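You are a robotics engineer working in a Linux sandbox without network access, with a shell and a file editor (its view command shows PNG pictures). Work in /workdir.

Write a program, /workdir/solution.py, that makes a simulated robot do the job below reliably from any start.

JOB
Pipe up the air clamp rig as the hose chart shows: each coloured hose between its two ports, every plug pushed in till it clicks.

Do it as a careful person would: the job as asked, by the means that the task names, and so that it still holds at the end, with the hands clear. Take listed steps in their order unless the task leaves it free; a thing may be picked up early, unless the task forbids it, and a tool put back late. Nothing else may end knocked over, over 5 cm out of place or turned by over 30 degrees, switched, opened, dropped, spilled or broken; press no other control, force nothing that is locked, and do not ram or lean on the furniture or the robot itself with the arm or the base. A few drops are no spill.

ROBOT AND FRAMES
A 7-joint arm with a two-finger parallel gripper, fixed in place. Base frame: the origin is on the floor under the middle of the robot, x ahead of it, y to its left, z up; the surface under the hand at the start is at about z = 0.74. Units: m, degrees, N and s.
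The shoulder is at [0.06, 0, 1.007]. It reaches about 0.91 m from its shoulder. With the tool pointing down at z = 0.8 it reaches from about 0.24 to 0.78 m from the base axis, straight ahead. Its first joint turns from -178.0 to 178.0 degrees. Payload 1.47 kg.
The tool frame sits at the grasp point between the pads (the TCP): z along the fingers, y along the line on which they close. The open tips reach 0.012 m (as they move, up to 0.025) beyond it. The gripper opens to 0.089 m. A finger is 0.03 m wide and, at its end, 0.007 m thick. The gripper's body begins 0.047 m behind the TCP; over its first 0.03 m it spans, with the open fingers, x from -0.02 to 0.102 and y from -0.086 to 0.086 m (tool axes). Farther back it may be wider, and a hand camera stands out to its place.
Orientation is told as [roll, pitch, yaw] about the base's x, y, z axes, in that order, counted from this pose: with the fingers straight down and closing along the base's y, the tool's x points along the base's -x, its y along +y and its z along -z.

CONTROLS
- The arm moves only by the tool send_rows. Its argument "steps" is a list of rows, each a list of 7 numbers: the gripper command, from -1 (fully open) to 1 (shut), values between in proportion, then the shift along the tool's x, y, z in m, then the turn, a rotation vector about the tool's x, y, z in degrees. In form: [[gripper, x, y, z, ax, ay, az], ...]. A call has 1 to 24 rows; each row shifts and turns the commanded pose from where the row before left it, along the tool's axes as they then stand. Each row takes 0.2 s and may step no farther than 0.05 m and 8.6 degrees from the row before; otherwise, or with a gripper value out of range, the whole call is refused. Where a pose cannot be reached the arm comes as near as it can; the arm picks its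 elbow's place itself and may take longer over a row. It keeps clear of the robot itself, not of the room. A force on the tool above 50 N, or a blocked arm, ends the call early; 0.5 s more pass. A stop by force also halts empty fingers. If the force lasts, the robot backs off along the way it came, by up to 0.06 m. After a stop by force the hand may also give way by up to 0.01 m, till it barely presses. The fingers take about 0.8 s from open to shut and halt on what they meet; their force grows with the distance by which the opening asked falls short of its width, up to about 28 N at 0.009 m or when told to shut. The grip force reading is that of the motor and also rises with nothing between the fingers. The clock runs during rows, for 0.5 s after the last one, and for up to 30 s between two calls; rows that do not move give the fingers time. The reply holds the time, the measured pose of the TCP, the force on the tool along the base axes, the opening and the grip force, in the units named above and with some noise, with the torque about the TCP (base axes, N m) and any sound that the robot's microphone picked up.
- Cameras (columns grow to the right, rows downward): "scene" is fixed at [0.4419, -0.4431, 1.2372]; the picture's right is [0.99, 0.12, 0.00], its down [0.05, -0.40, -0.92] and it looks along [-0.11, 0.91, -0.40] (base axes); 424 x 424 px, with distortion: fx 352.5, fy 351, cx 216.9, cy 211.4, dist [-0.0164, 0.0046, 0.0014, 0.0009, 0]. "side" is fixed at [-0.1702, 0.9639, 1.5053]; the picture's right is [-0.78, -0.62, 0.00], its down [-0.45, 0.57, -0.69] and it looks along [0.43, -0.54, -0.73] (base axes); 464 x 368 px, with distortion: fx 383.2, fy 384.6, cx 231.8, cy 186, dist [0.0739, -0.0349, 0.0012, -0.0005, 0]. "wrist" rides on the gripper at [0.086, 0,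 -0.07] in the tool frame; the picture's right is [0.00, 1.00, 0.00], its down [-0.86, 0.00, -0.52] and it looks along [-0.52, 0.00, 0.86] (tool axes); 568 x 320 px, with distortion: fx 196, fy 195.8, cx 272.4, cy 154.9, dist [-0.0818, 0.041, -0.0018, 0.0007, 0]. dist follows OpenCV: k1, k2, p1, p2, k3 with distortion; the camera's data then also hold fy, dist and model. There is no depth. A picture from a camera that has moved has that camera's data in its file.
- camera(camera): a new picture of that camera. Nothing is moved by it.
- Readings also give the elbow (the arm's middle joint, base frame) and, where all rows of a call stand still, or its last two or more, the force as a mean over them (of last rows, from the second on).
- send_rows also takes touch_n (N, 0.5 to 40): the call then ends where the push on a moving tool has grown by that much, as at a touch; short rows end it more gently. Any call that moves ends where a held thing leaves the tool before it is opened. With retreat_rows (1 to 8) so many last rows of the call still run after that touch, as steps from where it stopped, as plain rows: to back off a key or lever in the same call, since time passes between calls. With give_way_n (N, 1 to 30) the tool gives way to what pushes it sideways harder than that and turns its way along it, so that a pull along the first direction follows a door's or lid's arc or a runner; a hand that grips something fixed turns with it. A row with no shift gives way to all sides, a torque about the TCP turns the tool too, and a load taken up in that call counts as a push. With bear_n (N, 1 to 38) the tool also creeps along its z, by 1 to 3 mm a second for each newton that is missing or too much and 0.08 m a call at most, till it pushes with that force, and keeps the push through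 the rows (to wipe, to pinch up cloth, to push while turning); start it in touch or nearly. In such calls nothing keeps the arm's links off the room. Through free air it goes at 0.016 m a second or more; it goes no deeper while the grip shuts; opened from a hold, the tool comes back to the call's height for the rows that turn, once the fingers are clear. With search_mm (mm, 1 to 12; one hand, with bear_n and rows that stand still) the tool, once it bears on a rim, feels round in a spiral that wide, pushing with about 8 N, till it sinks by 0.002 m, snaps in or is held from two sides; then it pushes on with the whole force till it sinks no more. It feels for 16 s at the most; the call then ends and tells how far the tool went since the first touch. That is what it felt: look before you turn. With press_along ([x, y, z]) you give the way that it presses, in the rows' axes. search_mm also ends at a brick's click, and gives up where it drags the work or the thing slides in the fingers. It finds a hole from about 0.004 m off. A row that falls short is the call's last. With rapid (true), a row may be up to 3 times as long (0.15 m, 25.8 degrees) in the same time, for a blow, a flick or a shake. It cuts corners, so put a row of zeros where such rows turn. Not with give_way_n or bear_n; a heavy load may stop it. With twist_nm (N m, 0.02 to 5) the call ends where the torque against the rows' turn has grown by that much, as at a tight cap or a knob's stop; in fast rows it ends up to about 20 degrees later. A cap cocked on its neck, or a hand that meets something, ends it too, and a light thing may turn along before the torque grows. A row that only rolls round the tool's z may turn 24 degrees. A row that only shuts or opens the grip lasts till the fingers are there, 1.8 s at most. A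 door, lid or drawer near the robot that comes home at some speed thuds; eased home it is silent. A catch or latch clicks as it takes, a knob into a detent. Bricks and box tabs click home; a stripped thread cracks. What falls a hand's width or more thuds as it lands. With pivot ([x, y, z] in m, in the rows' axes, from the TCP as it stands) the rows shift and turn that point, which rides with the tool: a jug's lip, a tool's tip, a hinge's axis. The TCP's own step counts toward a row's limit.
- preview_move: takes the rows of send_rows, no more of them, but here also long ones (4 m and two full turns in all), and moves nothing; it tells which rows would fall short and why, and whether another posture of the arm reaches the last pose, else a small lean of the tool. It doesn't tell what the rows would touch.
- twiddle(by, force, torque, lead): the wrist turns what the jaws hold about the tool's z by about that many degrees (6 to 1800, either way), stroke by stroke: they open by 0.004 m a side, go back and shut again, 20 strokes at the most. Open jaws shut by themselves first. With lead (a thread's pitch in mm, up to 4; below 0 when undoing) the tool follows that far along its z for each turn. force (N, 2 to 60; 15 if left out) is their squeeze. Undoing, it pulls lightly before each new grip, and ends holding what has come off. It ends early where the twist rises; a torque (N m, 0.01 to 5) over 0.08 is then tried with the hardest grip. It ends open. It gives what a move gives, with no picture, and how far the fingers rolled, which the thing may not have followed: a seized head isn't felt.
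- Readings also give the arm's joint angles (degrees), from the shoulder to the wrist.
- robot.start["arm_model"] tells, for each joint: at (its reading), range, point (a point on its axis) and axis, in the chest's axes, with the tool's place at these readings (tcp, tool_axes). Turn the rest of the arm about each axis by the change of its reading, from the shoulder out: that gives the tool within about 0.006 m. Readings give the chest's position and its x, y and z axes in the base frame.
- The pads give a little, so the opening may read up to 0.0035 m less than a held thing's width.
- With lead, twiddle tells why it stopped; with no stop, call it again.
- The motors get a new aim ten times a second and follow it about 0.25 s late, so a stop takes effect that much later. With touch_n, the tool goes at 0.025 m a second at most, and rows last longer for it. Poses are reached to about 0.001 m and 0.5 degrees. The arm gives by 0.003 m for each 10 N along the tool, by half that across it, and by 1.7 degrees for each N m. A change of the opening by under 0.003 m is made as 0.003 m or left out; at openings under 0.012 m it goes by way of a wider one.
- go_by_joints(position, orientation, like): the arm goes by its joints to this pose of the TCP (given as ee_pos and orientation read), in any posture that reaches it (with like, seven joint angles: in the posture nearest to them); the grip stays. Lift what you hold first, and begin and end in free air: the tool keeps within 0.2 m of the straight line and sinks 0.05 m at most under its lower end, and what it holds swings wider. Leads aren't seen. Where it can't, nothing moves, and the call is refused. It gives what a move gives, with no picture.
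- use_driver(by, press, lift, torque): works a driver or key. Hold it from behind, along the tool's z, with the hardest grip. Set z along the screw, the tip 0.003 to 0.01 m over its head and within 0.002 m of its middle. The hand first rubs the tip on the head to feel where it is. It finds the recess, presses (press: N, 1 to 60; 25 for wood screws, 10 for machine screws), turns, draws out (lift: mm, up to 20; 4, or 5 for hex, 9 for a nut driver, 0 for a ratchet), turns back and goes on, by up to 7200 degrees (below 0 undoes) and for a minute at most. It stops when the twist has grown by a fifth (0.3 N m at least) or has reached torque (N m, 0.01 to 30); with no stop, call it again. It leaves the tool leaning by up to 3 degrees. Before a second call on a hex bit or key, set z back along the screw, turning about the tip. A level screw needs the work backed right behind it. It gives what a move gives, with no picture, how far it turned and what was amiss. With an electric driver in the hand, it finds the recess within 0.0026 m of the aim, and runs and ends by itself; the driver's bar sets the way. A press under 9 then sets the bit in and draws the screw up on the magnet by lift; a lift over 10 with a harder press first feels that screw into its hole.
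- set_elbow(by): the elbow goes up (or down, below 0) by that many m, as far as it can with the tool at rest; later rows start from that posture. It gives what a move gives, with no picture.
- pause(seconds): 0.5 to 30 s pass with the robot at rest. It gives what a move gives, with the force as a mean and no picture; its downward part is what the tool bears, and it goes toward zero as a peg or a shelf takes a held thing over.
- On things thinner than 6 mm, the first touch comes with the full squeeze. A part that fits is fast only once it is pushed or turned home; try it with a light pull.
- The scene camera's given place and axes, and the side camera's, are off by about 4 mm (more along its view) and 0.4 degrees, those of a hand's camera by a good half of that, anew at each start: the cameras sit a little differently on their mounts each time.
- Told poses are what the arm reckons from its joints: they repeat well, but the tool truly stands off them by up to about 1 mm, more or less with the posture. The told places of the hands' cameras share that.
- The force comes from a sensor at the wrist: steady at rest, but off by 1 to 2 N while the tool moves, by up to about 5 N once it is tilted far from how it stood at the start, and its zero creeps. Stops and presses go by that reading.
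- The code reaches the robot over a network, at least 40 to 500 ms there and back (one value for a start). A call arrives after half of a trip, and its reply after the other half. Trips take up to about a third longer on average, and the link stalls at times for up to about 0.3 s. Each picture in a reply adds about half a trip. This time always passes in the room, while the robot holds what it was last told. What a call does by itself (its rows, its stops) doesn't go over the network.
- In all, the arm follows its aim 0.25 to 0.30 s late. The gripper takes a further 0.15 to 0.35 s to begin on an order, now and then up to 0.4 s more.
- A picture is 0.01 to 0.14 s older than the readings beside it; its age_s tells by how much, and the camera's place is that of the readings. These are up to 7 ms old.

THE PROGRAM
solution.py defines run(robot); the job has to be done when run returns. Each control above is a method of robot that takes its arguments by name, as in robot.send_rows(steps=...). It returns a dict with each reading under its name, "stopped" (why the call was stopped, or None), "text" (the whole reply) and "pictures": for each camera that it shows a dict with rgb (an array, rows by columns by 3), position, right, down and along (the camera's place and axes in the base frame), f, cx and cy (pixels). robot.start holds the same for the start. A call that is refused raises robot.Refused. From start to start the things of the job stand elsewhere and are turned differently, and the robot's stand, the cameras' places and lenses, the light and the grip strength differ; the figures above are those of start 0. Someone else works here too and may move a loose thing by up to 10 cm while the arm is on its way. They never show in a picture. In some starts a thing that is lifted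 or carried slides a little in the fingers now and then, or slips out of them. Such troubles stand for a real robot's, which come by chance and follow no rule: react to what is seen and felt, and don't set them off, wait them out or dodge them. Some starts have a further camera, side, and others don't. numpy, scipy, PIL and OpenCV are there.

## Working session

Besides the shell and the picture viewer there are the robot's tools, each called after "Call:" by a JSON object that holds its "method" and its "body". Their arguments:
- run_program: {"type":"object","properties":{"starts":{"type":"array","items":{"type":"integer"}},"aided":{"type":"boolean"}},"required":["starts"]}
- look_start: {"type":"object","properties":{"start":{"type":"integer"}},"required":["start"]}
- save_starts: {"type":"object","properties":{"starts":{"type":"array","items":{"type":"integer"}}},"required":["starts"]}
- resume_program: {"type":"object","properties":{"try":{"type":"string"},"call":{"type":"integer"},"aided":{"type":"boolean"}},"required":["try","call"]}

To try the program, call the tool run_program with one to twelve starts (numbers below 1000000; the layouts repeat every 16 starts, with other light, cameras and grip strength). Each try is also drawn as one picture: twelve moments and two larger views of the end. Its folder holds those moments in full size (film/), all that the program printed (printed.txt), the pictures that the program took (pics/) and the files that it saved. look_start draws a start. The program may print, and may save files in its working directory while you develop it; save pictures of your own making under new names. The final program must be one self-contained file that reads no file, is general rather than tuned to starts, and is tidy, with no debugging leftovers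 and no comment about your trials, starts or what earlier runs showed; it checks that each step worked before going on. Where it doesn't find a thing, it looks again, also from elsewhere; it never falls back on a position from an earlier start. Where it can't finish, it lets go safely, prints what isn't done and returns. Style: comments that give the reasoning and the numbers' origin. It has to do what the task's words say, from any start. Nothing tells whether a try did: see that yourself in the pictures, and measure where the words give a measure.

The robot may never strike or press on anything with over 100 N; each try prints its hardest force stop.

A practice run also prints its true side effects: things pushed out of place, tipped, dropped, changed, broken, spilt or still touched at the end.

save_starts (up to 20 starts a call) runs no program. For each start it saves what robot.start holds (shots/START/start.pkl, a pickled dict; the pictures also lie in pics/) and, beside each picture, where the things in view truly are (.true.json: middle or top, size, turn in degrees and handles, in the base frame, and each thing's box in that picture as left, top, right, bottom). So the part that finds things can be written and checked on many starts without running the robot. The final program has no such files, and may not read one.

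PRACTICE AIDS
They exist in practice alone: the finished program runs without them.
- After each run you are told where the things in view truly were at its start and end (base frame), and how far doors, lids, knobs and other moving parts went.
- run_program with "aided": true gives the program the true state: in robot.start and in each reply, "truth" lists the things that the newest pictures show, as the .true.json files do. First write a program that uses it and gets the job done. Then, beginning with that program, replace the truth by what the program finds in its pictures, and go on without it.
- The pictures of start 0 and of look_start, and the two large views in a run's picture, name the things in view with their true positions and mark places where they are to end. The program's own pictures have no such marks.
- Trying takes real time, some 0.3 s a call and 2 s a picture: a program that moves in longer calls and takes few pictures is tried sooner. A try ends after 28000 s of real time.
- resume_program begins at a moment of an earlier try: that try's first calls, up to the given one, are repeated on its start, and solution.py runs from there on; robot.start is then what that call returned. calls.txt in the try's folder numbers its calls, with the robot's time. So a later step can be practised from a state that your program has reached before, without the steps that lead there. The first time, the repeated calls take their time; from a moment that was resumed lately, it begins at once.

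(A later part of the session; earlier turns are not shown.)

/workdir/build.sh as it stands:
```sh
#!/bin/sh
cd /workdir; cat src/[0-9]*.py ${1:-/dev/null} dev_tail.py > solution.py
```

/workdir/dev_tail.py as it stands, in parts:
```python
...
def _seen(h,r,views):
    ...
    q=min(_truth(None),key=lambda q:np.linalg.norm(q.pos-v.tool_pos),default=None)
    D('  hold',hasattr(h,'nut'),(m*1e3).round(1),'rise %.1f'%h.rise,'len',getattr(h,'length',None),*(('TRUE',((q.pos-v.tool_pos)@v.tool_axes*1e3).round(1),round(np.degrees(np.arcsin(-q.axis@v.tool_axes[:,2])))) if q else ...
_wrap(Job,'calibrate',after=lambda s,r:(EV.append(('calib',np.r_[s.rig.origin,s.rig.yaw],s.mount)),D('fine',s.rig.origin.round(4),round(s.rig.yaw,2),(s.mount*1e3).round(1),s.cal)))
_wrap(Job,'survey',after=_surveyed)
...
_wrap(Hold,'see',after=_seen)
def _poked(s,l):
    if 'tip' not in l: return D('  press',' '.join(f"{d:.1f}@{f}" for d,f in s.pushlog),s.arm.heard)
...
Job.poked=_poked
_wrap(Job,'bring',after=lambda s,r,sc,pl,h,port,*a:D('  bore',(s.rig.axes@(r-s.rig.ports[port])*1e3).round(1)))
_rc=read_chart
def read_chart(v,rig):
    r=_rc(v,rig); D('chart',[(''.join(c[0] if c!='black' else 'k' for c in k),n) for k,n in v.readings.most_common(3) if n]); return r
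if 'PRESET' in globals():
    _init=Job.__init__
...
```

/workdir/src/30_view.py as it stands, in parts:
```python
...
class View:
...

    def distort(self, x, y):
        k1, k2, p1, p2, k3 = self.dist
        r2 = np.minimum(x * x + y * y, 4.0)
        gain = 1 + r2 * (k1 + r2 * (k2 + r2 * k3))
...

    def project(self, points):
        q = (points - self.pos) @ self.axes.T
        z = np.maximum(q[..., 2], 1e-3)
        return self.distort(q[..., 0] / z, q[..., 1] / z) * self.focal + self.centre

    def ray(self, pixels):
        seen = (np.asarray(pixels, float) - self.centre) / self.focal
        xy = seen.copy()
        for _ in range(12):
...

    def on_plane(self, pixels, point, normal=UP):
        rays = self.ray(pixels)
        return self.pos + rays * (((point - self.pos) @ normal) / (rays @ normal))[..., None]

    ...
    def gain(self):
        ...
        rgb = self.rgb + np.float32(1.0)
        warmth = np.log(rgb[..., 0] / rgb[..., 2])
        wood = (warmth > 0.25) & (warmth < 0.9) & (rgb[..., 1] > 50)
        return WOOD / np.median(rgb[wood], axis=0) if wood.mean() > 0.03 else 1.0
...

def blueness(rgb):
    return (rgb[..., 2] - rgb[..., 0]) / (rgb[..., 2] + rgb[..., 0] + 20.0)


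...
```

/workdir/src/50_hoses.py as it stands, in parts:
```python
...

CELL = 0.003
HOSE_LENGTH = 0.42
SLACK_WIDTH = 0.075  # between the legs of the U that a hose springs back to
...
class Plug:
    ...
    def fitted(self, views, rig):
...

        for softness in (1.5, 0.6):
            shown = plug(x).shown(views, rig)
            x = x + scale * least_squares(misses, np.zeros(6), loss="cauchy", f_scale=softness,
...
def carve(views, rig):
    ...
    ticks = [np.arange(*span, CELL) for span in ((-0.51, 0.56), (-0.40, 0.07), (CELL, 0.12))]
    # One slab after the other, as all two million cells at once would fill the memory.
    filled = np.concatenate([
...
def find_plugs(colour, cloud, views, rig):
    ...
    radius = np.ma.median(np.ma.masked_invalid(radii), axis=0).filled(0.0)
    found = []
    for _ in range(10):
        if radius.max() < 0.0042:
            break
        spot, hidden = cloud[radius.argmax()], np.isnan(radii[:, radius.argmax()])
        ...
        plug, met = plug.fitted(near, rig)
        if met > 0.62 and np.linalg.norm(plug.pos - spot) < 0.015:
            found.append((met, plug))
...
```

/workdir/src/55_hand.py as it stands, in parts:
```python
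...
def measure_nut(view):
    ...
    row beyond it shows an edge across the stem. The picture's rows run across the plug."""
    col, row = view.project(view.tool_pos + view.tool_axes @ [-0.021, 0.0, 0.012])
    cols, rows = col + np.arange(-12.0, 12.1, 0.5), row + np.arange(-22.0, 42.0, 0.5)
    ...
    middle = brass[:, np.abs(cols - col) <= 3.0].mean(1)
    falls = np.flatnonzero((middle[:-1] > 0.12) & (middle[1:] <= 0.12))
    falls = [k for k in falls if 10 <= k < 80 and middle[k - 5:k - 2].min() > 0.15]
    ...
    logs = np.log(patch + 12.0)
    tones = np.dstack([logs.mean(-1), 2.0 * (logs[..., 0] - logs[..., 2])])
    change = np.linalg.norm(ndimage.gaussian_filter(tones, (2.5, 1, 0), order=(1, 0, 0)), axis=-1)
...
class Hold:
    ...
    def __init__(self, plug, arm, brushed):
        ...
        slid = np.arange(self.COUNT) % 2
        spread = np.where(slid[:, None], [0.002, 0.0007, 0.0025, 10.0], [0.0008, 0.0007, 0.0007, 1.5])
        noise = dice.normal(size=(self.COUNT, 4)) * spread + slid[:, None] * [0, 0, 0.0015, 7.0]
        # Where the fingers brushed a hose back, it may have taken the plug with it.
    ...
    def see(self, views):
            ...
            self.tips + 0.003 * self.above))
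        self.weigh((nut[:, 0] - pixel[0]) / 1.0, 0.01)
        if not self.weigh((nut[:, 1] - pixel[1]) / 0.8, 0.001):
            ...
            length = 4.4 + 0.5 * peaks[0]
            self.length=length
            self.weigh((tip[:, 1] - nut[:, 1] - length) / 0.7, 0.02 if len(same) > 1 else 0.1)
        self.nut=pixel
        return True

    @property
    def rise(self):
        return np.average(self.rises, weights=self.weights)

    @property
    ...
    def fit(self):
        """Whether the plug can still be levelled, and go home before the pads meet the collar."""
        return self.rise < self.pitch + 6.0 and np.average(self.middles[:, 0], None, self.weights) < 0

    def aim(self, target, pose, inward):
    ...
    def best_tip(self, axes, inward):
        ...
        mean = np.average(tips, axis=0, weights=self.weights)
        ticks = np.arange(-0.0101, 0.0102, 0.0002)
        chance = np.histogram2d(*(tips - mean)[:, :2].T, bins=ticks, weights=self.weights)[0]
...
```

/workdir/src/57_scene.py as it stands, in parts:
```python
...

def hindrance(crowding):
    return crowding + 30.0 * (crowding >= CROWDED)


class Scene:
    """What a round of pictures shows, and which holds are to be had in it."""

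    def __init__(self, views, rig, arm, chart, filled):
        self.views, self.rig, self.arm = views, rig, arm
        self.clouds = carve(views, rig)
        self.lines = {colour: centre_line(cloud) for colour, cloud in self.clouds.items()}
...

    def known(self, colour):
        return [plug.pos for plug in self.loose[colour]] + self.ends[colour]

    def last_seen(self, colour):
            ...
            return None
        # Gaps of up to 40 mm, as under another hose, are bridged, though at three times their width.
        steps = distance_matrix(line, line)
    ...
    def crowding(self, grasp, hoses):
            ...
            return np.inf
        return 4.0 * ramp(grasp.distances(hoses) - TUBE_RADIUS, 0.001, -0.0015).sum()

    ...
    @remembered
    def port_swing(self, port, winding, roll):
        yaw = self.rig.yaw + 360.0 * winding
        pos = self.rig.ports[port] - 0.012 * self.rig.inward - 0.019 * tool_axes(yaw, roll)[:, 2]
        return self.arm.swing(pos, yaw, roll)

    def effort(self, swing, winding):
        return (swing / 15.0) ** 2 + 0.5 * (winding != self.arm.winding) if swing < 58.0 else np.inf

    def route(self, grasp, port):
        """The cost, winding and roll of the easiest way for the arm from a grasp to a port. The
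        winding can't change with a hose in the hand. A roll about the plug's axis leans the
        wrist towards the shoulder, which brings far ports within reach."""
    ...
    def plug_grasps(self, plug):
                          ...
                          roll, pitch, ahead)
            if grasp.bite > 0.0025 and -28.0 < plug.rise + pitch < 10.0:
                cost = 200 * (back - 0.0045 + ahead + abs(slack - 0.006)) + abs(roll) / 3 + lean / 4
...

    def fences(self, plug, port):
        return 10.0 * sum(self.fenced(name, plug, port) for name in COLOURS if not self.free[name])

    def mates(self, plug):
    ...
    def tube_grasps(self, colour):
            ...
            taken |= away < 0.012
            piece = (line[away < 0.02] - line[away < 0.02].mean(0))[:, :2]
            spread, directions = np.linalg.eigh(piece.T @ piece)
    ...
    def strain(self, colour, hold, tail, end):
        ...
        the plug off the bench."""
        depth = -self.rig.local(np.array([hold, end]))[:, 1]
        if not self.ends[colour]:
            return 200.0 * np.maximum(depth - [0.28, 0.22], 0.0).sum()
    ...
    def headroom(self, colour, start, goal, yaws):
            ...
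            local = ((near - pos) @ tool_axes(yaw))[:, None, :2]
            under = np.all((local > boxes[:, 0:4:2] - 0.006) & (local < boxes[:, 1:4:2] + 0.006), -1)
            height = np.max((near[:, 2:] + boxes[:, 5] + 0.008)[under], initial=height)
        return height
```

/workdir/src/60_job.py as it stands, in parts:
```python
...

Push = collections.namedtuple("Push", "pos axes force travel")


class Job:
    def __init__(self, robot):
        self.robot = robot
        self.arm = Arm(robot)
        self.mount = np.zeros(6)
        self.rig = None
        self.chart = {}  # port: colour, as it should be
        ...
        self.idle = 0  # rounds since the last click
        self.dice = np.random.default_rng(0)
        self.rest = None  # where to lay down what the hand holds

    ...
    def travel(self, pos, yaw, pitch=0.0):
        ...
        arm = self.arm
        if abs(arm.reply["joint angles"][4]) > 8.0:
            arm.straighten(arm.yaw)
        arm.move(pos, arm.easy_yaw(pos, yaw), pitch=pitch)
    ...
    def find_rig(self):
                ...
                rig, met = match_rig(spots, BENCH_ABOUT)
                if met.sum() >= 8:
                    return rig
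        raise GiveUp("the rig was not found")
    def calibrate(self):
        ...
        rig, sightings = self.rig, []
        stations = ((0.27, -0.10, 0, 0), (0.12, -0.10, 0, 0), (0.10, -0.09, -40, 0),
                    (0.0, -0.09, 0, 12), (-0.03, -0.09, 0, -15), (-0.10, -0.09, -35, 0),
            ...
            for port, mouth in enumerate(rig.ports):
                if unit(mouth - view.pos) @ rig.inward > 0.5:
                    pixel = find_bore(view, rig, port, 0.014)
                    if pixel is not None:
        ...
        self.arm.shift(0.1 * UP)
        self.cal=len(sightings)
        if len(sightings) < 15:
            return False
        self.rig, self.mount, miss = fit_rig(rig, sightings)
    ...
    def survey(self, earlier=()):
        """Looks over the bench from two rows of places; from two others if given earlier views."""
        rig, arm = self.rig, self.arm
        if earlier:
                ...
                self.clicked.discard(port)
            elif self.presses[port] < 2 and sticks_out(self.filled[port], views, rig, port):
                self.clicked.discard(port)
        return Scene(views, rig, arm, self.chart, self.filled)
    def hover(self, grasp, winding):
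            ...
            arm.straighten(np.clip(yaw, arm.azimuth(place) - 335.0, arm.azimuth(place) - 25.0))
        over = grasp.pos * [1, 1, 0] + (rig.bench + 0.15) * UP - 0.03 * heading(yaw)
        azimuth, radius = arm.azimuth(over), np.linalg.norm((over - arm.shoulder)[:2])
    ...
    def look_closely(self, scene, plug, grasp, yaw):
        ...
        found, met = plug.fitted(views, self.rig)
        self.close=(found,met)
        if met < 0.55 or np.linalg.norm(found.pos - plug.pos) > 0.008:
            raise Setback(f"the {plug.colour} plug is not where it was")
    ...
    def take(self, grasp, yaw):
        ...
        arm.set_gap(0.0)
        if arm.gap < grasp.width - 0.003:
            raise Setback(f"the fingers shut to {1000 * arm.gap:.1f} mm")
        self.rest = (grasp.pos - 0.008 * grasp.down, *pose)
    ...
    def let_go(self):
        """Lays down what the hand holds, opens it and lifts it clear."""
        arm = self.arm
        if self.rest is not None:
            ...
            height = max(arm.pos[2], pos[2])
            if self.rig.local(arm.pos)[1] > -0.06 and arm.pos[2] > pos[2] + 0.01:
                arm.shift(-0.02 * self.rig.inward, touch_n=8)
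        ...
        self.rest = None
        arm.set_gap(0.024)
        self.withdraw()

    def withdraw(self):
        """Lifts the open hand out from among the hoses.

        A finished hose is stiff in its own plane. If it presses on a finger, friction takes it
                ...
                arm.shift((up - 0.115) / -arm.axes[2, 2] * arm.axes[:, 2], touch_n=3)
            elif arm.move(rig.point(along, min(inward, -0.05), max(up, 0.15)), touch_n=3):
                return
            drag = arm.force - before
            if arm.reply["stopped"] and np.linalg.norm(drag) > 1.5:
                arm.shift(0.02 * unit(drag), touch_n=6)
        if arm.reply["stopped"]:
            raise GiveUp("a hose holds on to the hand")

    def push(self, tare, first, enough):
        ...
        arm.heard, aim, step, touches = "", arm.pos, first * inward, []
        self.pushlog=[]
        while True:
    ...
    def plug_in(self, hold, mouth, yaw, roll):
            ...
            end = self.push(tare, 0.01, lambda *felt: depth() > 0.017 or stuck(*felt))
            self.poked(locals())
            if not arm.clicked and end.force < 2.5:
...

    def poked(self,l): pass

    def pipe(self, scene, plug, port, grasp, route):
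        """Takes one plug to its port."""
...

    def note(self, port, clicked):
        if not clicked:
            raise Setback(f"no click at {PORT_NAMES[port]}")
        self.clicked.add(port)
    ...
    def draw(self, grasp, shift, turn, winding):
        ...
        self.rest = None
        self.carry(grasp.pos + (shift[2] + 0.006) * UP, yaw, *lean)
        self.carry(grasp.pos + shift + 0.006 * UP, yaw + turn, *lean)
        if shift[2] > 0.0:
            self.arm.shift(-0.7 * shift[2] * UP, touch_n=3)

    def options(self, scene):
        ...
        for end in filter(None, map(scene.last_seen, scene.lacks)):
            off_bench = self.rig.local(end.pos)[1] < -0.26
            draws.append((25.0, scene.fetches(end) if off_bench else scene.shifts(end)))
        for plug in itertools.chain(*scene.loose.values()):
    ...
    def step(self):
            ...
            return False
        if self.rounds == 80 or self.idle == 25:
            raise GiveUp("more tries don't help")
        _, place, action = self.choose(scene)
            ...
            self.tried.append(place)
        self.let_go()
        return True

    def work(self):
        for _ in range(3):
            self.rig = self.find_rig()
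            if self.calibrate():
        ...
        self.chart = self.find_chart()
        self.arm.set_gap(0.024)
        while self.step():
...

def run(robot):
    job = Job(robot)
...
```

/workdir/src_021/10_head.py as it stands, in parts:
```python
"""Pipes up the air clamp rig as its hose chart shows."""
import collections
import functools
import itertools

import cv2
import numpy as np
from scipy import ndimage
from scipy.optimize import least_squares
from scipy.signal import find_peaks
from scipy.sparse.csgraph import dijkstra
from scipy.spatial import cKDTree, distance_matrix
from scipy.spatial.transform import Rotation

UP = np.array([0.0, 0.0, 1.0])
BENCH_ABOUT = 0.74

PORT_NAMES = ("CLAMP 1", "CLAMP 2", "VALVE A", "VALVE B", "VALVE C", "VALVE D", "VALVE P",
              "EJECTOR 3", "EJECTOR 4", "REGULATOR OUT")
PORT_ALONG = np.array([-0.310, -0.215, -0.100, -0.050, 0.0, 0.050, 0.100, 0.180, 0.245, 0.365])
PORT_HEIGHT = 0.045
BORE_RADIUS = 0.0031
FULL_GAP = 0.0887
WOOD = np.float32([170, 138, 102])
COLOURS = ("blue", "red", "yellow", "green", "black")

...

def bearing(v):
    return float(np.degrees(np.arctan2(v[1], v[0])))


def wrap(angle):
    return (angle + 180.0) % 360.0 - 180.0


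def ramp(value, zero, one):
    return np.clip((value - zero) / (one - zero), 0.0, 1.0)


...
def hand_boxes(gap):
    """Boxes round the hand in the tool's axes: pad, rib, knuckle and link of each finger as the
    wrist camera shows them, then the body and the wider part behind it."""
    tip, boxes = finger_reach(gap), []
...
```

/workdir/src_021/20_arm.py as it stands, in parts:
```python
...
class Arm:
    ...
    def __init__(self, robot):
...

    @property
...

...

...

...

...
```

```bash
cd /workdir; ls runs/027_start16/pics/*wrist.png | sed -n 10,14p; python t29.py 027_start16:24 027_start16:27
```

```text
runs/027_start16/pics/021_wrist.png
runs/027_start16/pics/024_wrist.png
runs/027_start16/pics/028_wrist.png
runs/027_start16/pics/032_wrist.png
runs/027_start16/pics/037_wrist.png
```

View /workdir/v/a.png

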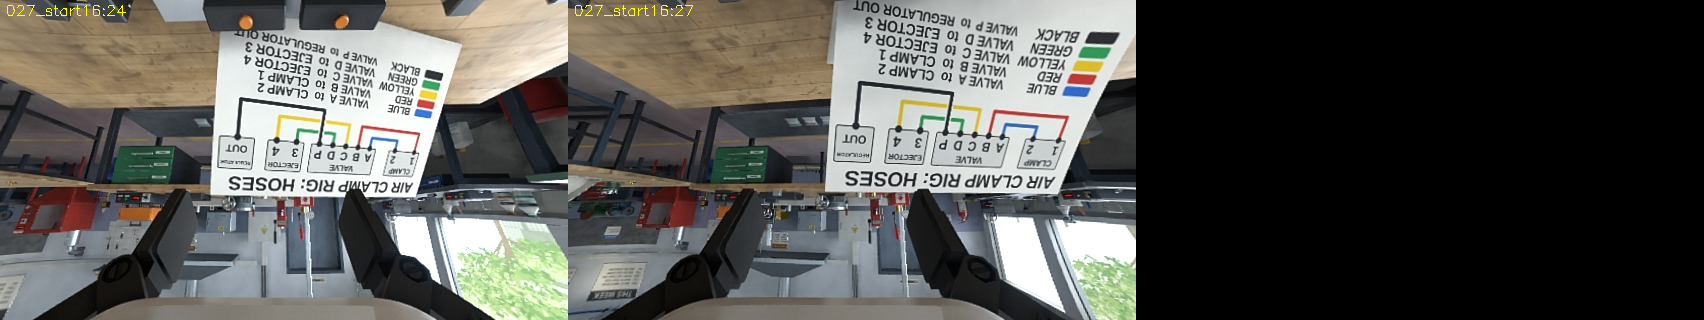

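```bash
cd /workdir; cp -r src src_027; python - <<'E'
from sub import sub
sub('src/10_head.py',[
('''"""Pipes up the air clamp rig as its hose chart shows."""
''','''"""Pipes up the air clamp rig as its hose chart shows.

All places come from the wrist camera. The robot finds the rig by the blue collars of its ports,
reads the chart behind it, and then works in rounds. In each it looks over the bench, does the
cheapest of the things that it could do, and lets go: it takes a plug to its port, presses one
home, or draws a hose out from under the others. A step that fails is only a setback, as the next
round plans from what it then sees.

Units are m, degrees and N. The robot's figures are from its description. The sizes of rig, plugs
and fingers are those of the parts, measured in close pictures. Costs are only compared with each
other: 0 is a free grasp in an easy posture, and about 30 is worth a round of drawing to avoid.
"""
'''),
('BENCH_ABOUT = 0.74\n','BENCH_ABOUT = 0.74  # as told; the fit to the ports gives the true height\n'),
('''PORT_NAMES = (''','''# The ports from left to right, and how far each lies to the right of VALVE C.
PORT_NAMES = ('''),
('''PORT_HEIGHT = 0.045
BORE_RADIUS = 0.0031
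FULL_GAP = 0.0887
WOOD = np.float32([170, 138, 102])
''','''PORT_HEIGHT = 0.045  # of the bores, over the bench
BORE_RADIUS = 0.0031
FULL_GAP = 0.0887  # between the open fingers
WOOD = np.float32([170, 138, 102])  # the bench's colour, to which the pictures are balanced
'''),
('''def bearing(v):
''','''def bearing(v):
    """The yaw at which a vector points."""
'''),
('''def wrap(angle):
''','''def wrap(angle):
    """The same angle between -180 and 180."""
'''),
('''def ramp(value, zero, one):
''','''def ramp(value, zero, one):
    """Rises evenly from 0 to 1 as the value goes from zero to one, and is level beyond."""
'''),
('''then the body and the wider part behind it."""''','''in mm, then the body and the wider part behind it."""'''),
])
sub('src/20_arm.py',[
('''        model = robot.start["arm_model"]
''','''        # The links' lengths, for swing(): the elbow's crank and the wrist's offset are what
        # make some headings hard to reach.
        model = robot.start["arm_model"]
'''),
('''        about = self.azimuth(self.pos) - reply''','''        # Joint 7 tells which winding the arm is in.
        about = self.azimuth(self.pos) - reply'''),
('''    def clicked(self):
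''','''    def clicked(self):
        """Whether a catch has been heard since heard was last cleared."""
'''),
('''    def azimuth(self, pos):
''','''    def azimuth(self, pos):
        """The yaw from the shoulder to a place."""
'''),
('''        joint7 = np.radians(np.clip(free + np.arange(-60.0, 61.0, 2.0), -172.0, 172.0))
        if abs(free) > 232.0:
            return np.inf
''','''        # Within 60 degrees of its angle for an upright elbow, and 3 degrees short of its stops.
        if abs(free) > 172.0 + 60.0:
            return np.inf
        joint7 = np.radians(np.clip(free + np.arange(-60.0, 61.0, 2.0), -172.0, 172.0))
'''),
('''            if self.take(self.robot.send_rows(steps=steps[first:first + 24], **options))["stopped"]:
                return False
''','''            self.take(self.robot.send_rows(steps=steps[first:first + 24], **options))
            if self.reply["stopped"]:
                return False
'''),
('''        self.heard += str(reply.get("heard", ""))
        return reply
''','''        self.heard += str(reply.get("heard", ""))
'''),
('''    def move(self, pos, yaw=None, roll=0.0, pitch=0.0, step=0.04, rest=1, **options):
        """Goes straight to a pose, step metres a row at most; True if it got there."""
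''','''    def move(self, pos, yaw=None, roll=0.0, pitch=0.0, **options):
        """Goes straight to a pose, in rows a little under their limits; True if it got there."""
'''),
('np.linalg.norm(way[:3]) / step,','np.linalg.norm(way[:3]) / 0.04,'),
('rows + [np.zeros(6)] * rest,','rows + [np.zeros(6)],'),
('''    def set_gap(self, gap):
''','''    def set_gap(self, gap):
        """Drives the fingers to an opening and waits for them; 0 grips with the full force."""
'''),
('''        like = [azimuth,''','''        # Joint angles of a typical posture over the bench, with nothing swung.
        like = [azimuth,'''),
])
sub('src/30_view.py',[
('''    def distort(self, x, y):
''','''    def distort(self, x, y):
        """OpenCV's lens model, held still far outside the picture, where it would fold back."""
'''),
('''    def project(self, points):
''','''    def project(self, points):
        """The pixels (column, row) at which points in the base frame are seen."""
'''),
('''    def ray(self, pixels):
''','''    def ray(self, pixels):
        """The unit vectors along which pixels look; the distortion is undone by iterating."""
'''),
('''normal=UP):
''','''normal=UP):
        """Where the pixels' rays meet a plane."""
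'''),
('''        warmth = np.log(rgb[..., 0] / rgb[..., 2])
''','''        # The wood's own warmth is 0.5; the bounds leave room for any camera's colour cast.
        warmth = np.log(rgb[..., 0] / rgb[..., 2])
'''),
('''def blueness(rgb):
''','''def blueness(rgb):
    """About -0.23 on wood, 0 on grey and over 0.1 on a collar. The 20 quiets dark pixels."""
'''),
])
sub('src/40_rig.py',[
('''    def solids(self):
''','''    def solids(self):
        """The corners of each of the rig's boxes."""
'''),
('''        if span < 0.09 or heading(yaw) @ a < 0:
''','''        # Each pair of spots may be any pair of ports as far apart; near ones set the yaw badly.
        if span < 0.09 or heading(yaw) @ a < 0:
'''),
('''            miss = tree.query(rig.ports)[0] / 0.014
''','''            miss = tree.query(rig.ports)[0] / 0.014  # in collar widths
'''),
('''    whole = rim.min()''','''    # A plug or a hose in front of the port breaks the ring, which is read 5 mm from its middle.
    whole = rim.min()'''),
('''median miss in pixels. The mount is held to its stated 2.5 mm and 0.25 degrees."""''','''median miss in pixels. A bore is placed to 0.7 pixels, and the mount is held to its stated
    2.5 mm and 0.25 degrees."""'''),
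])
sub('src/45_chart.py',[('    view.readings=readings\n',''),
('''    along, up = np.arange(-0.4''','''    # The picture is unrolled onto an upright plane about where the chart stands, behind the rig.
    # The order of the strokes doesn't depend on how near that is to the truth.
    along, up = np.arange(-0.4'''),
('''    paper = cv2.morphologyEx(''','''    # Without its print, the sheet is the largest white patch.
    paper = cv2.morphologyEx('''),
('''    (reading, votes), =''','''    # A line through the text may pass by chance; the strokes give many lines that agree.
    (reading, votes), ='''),
])
sub('src/50_hoses.py',[
('CELL = 0.003\n','CELL = 0.003  # half a tube\'s width\n'),
('''        for softness in (1.5, 0.6):
''','''        # Misses of over that many pixels count less and less: first loosely, then closely.
        for softness in (1.5, 0.6):
'''),
('''    # One slab after the other,''','''    # The grid reaches half a hose past the outer ports and hangs over the bench's front edge.
    # One slab after the other,'''),
('''    found = []
    for _ in range(10):
        if radius.max() < 0.0042:
''','''    found = []
    for _ in range(10):
        if radius.max() < 1.4 * TUBE_RADIUS:
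'''),
('''        if met > 0.62 and''','''        # A crossing or a bend of the tube is thick too, but meets only half of a plug's contour.
        if met > 0.62 and'''),
])
sub('src/55_hand.py',[('            self.length=length\n',''),('        self.nut=pixel\n',''),
('''    col, row = view.project(view.tool_pos''','''    # The patch, in half pixels, is centred on the nut of a plug that is held as planned.
    col, row = view.project(view.tool_pos'''),
('''    falls = np.flatnonzero(''','''    # The edge is the first fall from brass that has lasted for two pixels.
    falls = np.flatnonzero('''),
('''    tones = np.dstack(''','''    # The stem may differ from what is behind it in brightness or only in warmth.
    tones = np.dstack('''),
('''        dice = np.random.default_rng(0)
        middle''','''        """From where the plug lay, the pose that took it, and how far the fingers slid back."""
        dice = np.random.default_rng(0)
        middle'''),
('''        spread = np.where(slid[:, None], [0.002, 0.0007, 0.0025, 10.0], [0.0008, 0.0007, 0.0007, 1.5])
''','''        spread = np.array([(0.0008, 0.0007, 0.0007, 1.5), (0.002, 0.0007, 0.0025, 10.0)])[slid]
'''),
('''        self.weigh((nut[:, 0]''','''        # Both are seen by their upper edges, and placed to a pixel or a little better.
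        self.weigh((nut[:, 0]'''),
('''    def rise(self):
''','''    def rise(self):
        """How far the tip is thought to point above the tool's -x."""
'''),
('''        return self.rise < self.pitch + 6.0 and np.average(self.middles[:, 0], None, self.weights) < 0
''','''        behind = np.average(self.middles[:, 0], weights=self.weights)
        return self.rise < self.pitch + 6.0 and behind < 0.0
'''),
('''        ticks = np.arange(-0.0101''','''        # The guesses are counted in 0.2 mm cells and blurred to about what the chamfer takes.
        ticks = np.arange(-0.0101'''),
])
sub('src/57_scene.py',[
('''def hindrance(crowding):
''','''def hindrance(crowding):
    """The cost of hose in the way: a brush is cheap, but more than that spoils a plug's grasp."""
'''),
('''    """What a round of pictures shows, and which holds are to be had in it."""
''','''    """What a round of pictures shows, and which holds are to be had in it.

    By colour it has each hose's ports, those of them that are free, its seated ends and its
    loose plugs. lacks names the hoses with a plug that doesn't show."""
'''),
('''    def known(self, colour):
''','''    def known(self, colour):
        """The places of a hose's plugs, loose or seated."""
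'''),
('# Gaps of up to 40 mm, as under another hose, are bridged, though at three times their width.','# Gaps of up to 40 mm, as under another hose, are bridged at three times their width.'),
('''        return 4.0 * ramp(grasp.distances(hoses)''','''        # Each point stands for 4 mm of hose.
        return 4.0 * ramp(grasp.distances(hoses)'''),
('''    def port_swing(self, port, winding, roll):
''','''    def port_swing(self, port, winding, roll):
        """The elbow's swing with a held plug home in a port."""
'''),
('''    def effort(self, swing, winding):
        return (swing / 15.0) ** 2 + 0.5 * (winding != self.arm.winding) if swing < 58.0 else np.inf
''','''    def effort(self, swing, winding):
        """The cost of a posture. Swung by about 60 degrees, the arm no longer follows its rows."""
        if swing > 58.0:
            return np.inf
        return (swing / 15.0) ** 2 + 0.5 * (winding != self.arm.winding)
'''),
('''    def fences(self, plug, port):
''','''    def fences(self, plug, port):
        """The cost of the finished arches that stand between a plug and its port."""
'''),
('''            if grasp.bite > 0.0025 and''','''            # The pads must pass the axis, and the plug must lie so that a pitch can level it.
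            if grasp.bite > 0.0025 and'''),
('''            piece = (line[away < 0.02]''','''            # Only a straight piece will do: at a crossing or a tight bend the heading is unsure.
            piece = (line[away < 0.02]'''),
('''        depth = -self.rig.local(np.array([hold, end]))[:, 1]
''','''        # The bench's front edge runs 0.31 m before the ports.
        depth = -self.rig.local(np.array([hold, end]))[:, 1]
'''),
('''            under = np.all((local > boxes[:, 0:4:2] - 0.006) & (local < boxes[:, 1:4:2] + 0.006), -1)
''','''            under = np.maximum(boxes[:, 0:4:2] - local, local - boxes[:, 1:4:2]).max(-1) < 0.006
'''),
])
s=open('src/60_job.py').read()
s=''.join(l for l in s.splitlines(True) if not any(k in l for k in ('self.cal=','self.close=','self.pushlog','self.poked(')))
s=s.replace("    def poked(self,l): pass\n\n","")
a=s.index("def run(robot):")
s=s[:a].rstrip()+'''

    def finish(self):
        """Leaves the hand open, empty and well above the work."""
        if self.arm.grip > 0.8:
            self.let_go()
        self.arm.shift(0.08 * UP, touch_n=5)


def run(robot):
    job = Job(robot)
    try:
        job.work()
        print("All hoses are piped up as the chart shows.")
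    except (GiveUp, robot.Refused) as reason:
        missing = [name for port, name in enumerate(PORT_NAMES) if port not in job.clicked]
        print(f"Not finished: {reason}. Still to be plugged: {', '.join(missing)}.")
    finally:
        job.finish()
'''
open('src/60_job.py','w').write(s)
sub('src/60_job.py',[
('''        arm.set_gap(0.024)
        self.withdraw()

    def withdraw(self):
        """Lifts the open hand out from among the hoses.
''','''        arm.set_gap(PARTED)
        return self.withdraw()

    def withdraw(self):
        """Lifts the open hand out from among the hoses; False if one keeps holding on to it.
'''),
('''touch_n=3):
                return
''','''touch_n=3):
                return True
'''),
('''        if arm.reply["stopped"]:
            raise GiveUp("a hose holds on to the hand")
''','''        return not arm.reply["stopped"]
'''),
('''        self.let_go()
        return True
''','''        if not self.let_go():
            raise GiveUp("a hose holds on to the hand")
        return True
'''),
('self.arm.set_gap(0.024)','self.arm.set_gap(PARTED)'),
('''Push = collections.namedtuple("Push", "pos axes force travel")
''','''PARTED = 0.024  # an opening that frees a plug and still fits between its neighbours
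CLEAR = 0.15  # a height of the TCP over the bench at which the tips pass over all hoses

Push = collections.namedtuple("Push", "pos axes force travel")
'''),
('max(up, 0.15)','max(up, CLEAR)'),('(rig.bench + 0.15) * UP','(rig.bench + CLEAR) * UP'),
('''class Job:
''','''class Job:
    """The steps of the job, and what is known of its progress."""

'''),
('''        self.mount = np.zeros(6)
''','''        self.mount = np.zeros(6)  # the wrist camera's error, as View takes it
'''),
('''        if abs(arm.reply["joint angles"][4]) > 8.0:
''','''        if abs(arm.reply["joint angles"][4]) > 8.0:  # joint 5 rests at 0 with the elbow upright
'''),
('''                if met.sum() >= 8:
''','''                if met.sum() >= 8:  # the ports' spacing is uneven, so that can't be chance
'''),
('''        stations = ((0.27,''','''        # Turned and pitched views tell the mount's error from the rig's place.
        stations = ((0.27,'''),
('''                if unit(mouth - view.pos) @ rig.inward > 0.5:
''','''                if unit(mouth - view.pos) @ rig.inward > 0.5:  # within 60 degrees of head on
'''),
('''        if len(sightings) < 15:
''','''        if len(sightings) < 15:  # three readings for each of the ten unknowns
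'''),
('''        """Looks over the bench from two rows of places; from two others if given earlier views."""
''','''        """Looks over the bench from two rows of places, from two others if given earlier views,
        and checks the plugs that are in. The places lie so that three or more see each spot."""
'''),
('''            elif self.presses[port] < 2 and sticks_out(self.filled[port], views, rig, port):
''','''            # Two presses that found a plug home count for more than its picture.
            elif self.presses[port] < 2 and sticks_out(self.filled[port], views, rig, port):
'''),
('''        if met < 0.55 or''','''        # The survey is good to 2 mm, so more than 8 means that it has been moved or mistaken.
        if met < 0.55 or'''),
('''        if arm.gap < grasp.width - 0.003:
            raise Setback(f"the fingers shut''','''        if arm.gap < grasp.width - 0.003:  # the pads give by up to that much
            raise Setback(f"the fingers shut'''),
('''        """Lays down what the hand holds, opens it and lifts it clear."""
''','''        """Lays down what the hand holds, opens it and lifts it; True if it is clear then."""
'''),
('''            if self.rig.local(arm.pos)[1] > -0.06''','''            # A stem that may be in a bore comes out straight first.
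            if self.rig.local(arm.pos)[1] > -0.06'''),
('''    def note(self, port, clicked):
''','''    def note(self, port, clicked):
        """Books a push at a port."""
'''),
('''        self.carry(grasp.pos + (shift[2] + 0.006) * UP''','''        # 6 mm up, the tips pass over the tubes that lie on the bench.
        self.carry(grasp.pos + (shift[2] + 0.006) * UP'''),
('''        if shift[2] > 0.0:
''','''        if shift[2] > 0.0:  # set it down rather than drop it
'''),
('''            off_bench = self.rig.local(end.pos)[1] < -0.26
''','''            off_bench = self.rig.local(end.pos)[1] < -0.26  # within 50 mm of the edge
'''),
('''        if self.rounds == 80 or self.idle == 25:
''','''        if self.rounds == 80 or self.idle == 25:  # ten would do if nothing went wrong
'''),
('''    def work(self):
''','''    def work(self):
        """Does the whole job, or raises GiveUp."""
'''),
])
s=open('dev_tail.py').read()
s=s.replace(",s.cal)))",")))").replace("hasattr(h,'nut'),","r,").replace("'len',getattr(h,'length',None),","")
a=s.index("def _poked"); b=s.index("_wrap(Job,'bring'")
s=s[:a]+'''_push=Job.push
def push(s,tare,first,enough):
    import sys as _s
    l=_s._getframe(1).f_locals; i=len(LR[0].log); r=_push(s,tare,first,enough); rig=s.rig
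    off=((s.arm.axes@l['tip'])@rig.inward-rig.local(l['mouth'])[1]) if 'tip' in l else 0
    t=' '.join(f"{(rig.local(np.array(x['ee_pos']))[1]+off)*1e3:.1f}@{-(np.array(x.get('mean force',x['wrist_force']))-tare)@rig.inward:.0f}" for n,k,x in LR[0].log[i:-1])
    D('  poke tip' if 'tip' in l else '  press',*([(l['tip']*1e3).round(1),'pitch %.1f'%l['pose'][2]] if 'tip' in l else []),t,s.arm.heard); return r
Job.push=push
'''+s[b:]
a=s.index("_rc=read_chart"); b=s.index("if 'PRESET'")
s=s[:a]+"_wrap(Job,'find_chart',after=lambda s,r:D('chart',''.join(c[0] if c!='black' else 'k' for c in r.values())))\n"+s[b:]
open('dev_tail.py','w').write(s)
E
./build.sh x.py; cat src/[0-9]*.py > final.py; python -c "import final"; awk 'length>100{print FILENAME": "FNR": "length}' src/*.py; python -c "
import solution,pickle
print(pickle.load(open('runs/027_start16/log.pkl','rb'))[0][2]['arm_model']['range'])
import numpy as np
print(solution.centre_line(np.zeros((0,3))).shape)"; python t27.py 027_start16:626 026_start26:74; wc -l final.py
```

```text
src/55_hand.py: 30: 101
[[-175.0, 175.0], [-116.0, 118.0], [-175.0, 175.0], [-3.0, 181.0], [-175.0, 175.0], [-95.0, 178.0], [-175.0, 175.0]]
(0, 3)
start16 626 579684032 28 draw [-198,-189,3] [57,-20] t0 | 28 draw [-189,-199,3] [57,-20] t0 | 33 draw [-180,-208,3] [57,-20] t0 | 35 draw [-280,-110,7] [19,6] t-21
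start26 74 483021956 81 draw [66,-105,24] [-30,-2] t0 | 91 draw [60,-91,27] [-30,-1] t0 | 105 draw [239,-61,3] [17,-11] t0 | 106 draw [72,-121,18] [-23,-2] t0
1729 final.py
```

```bash
cd /workdir && ls && cat build.sh x.py && awk 'length>100{print FILENAME": "FNR": "length}' src/*.py && wc -l src/*.py && free -m
```

```text
build.sh
clouds_013_start0.pkl
clouds_019_start23.pkl
dev_tail.py
dg.py
exp1.py
exp2.py
exp3.py
exp4.txt
exp_base.py
final.py
holds.pkl
lay.py
lg.py
lib0.py
mkres.py
o1.txt
o2.txt
pics
replay.py
runs
sc.py
seated.pkl
shots
show.py
solution.py
src
src_013
src_019
src_021
src_027
start0
sub.py
t1.py
t10.py
t11.py
t12.py
t13.py
t14.py
t15.py
t16.py
t17.py
t18.py
t19.py
t2.py
t20.py
t21.py
t22.py
t23.py
t24.py
t25.py
t26.py
t27.py
t28.py
t29.py
t3.py
t30.py
t31.py
t32.py
t33.py
t34.py
t4.py
t5.py
t6.py
t7.py
t8.py
t9.py
tools_mont.py
v
weak.py
x.py
#!/bin/sh
cd /workdir; cat src/[0-9]*.py ${1:-/dev/null} dev_tail.py > solution.py
MAXROUNDS=50
src/55_hand.py: 30: 101
  116 src/10_head.py
  146 src/20_arm.py
  160 src/30_view.py
  119 src/40_rig.py
   38 src/45_chart.py
  180 src/50_hoses.py
  171 src/55_hand.py
  350 src/57_scene.py
  449 src/60_job.py
 1729 total
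               total        used        free      shared  buff/cache   available
Mem:            3984         379        3296          13         541        3604
Swap:              0           0           0
```

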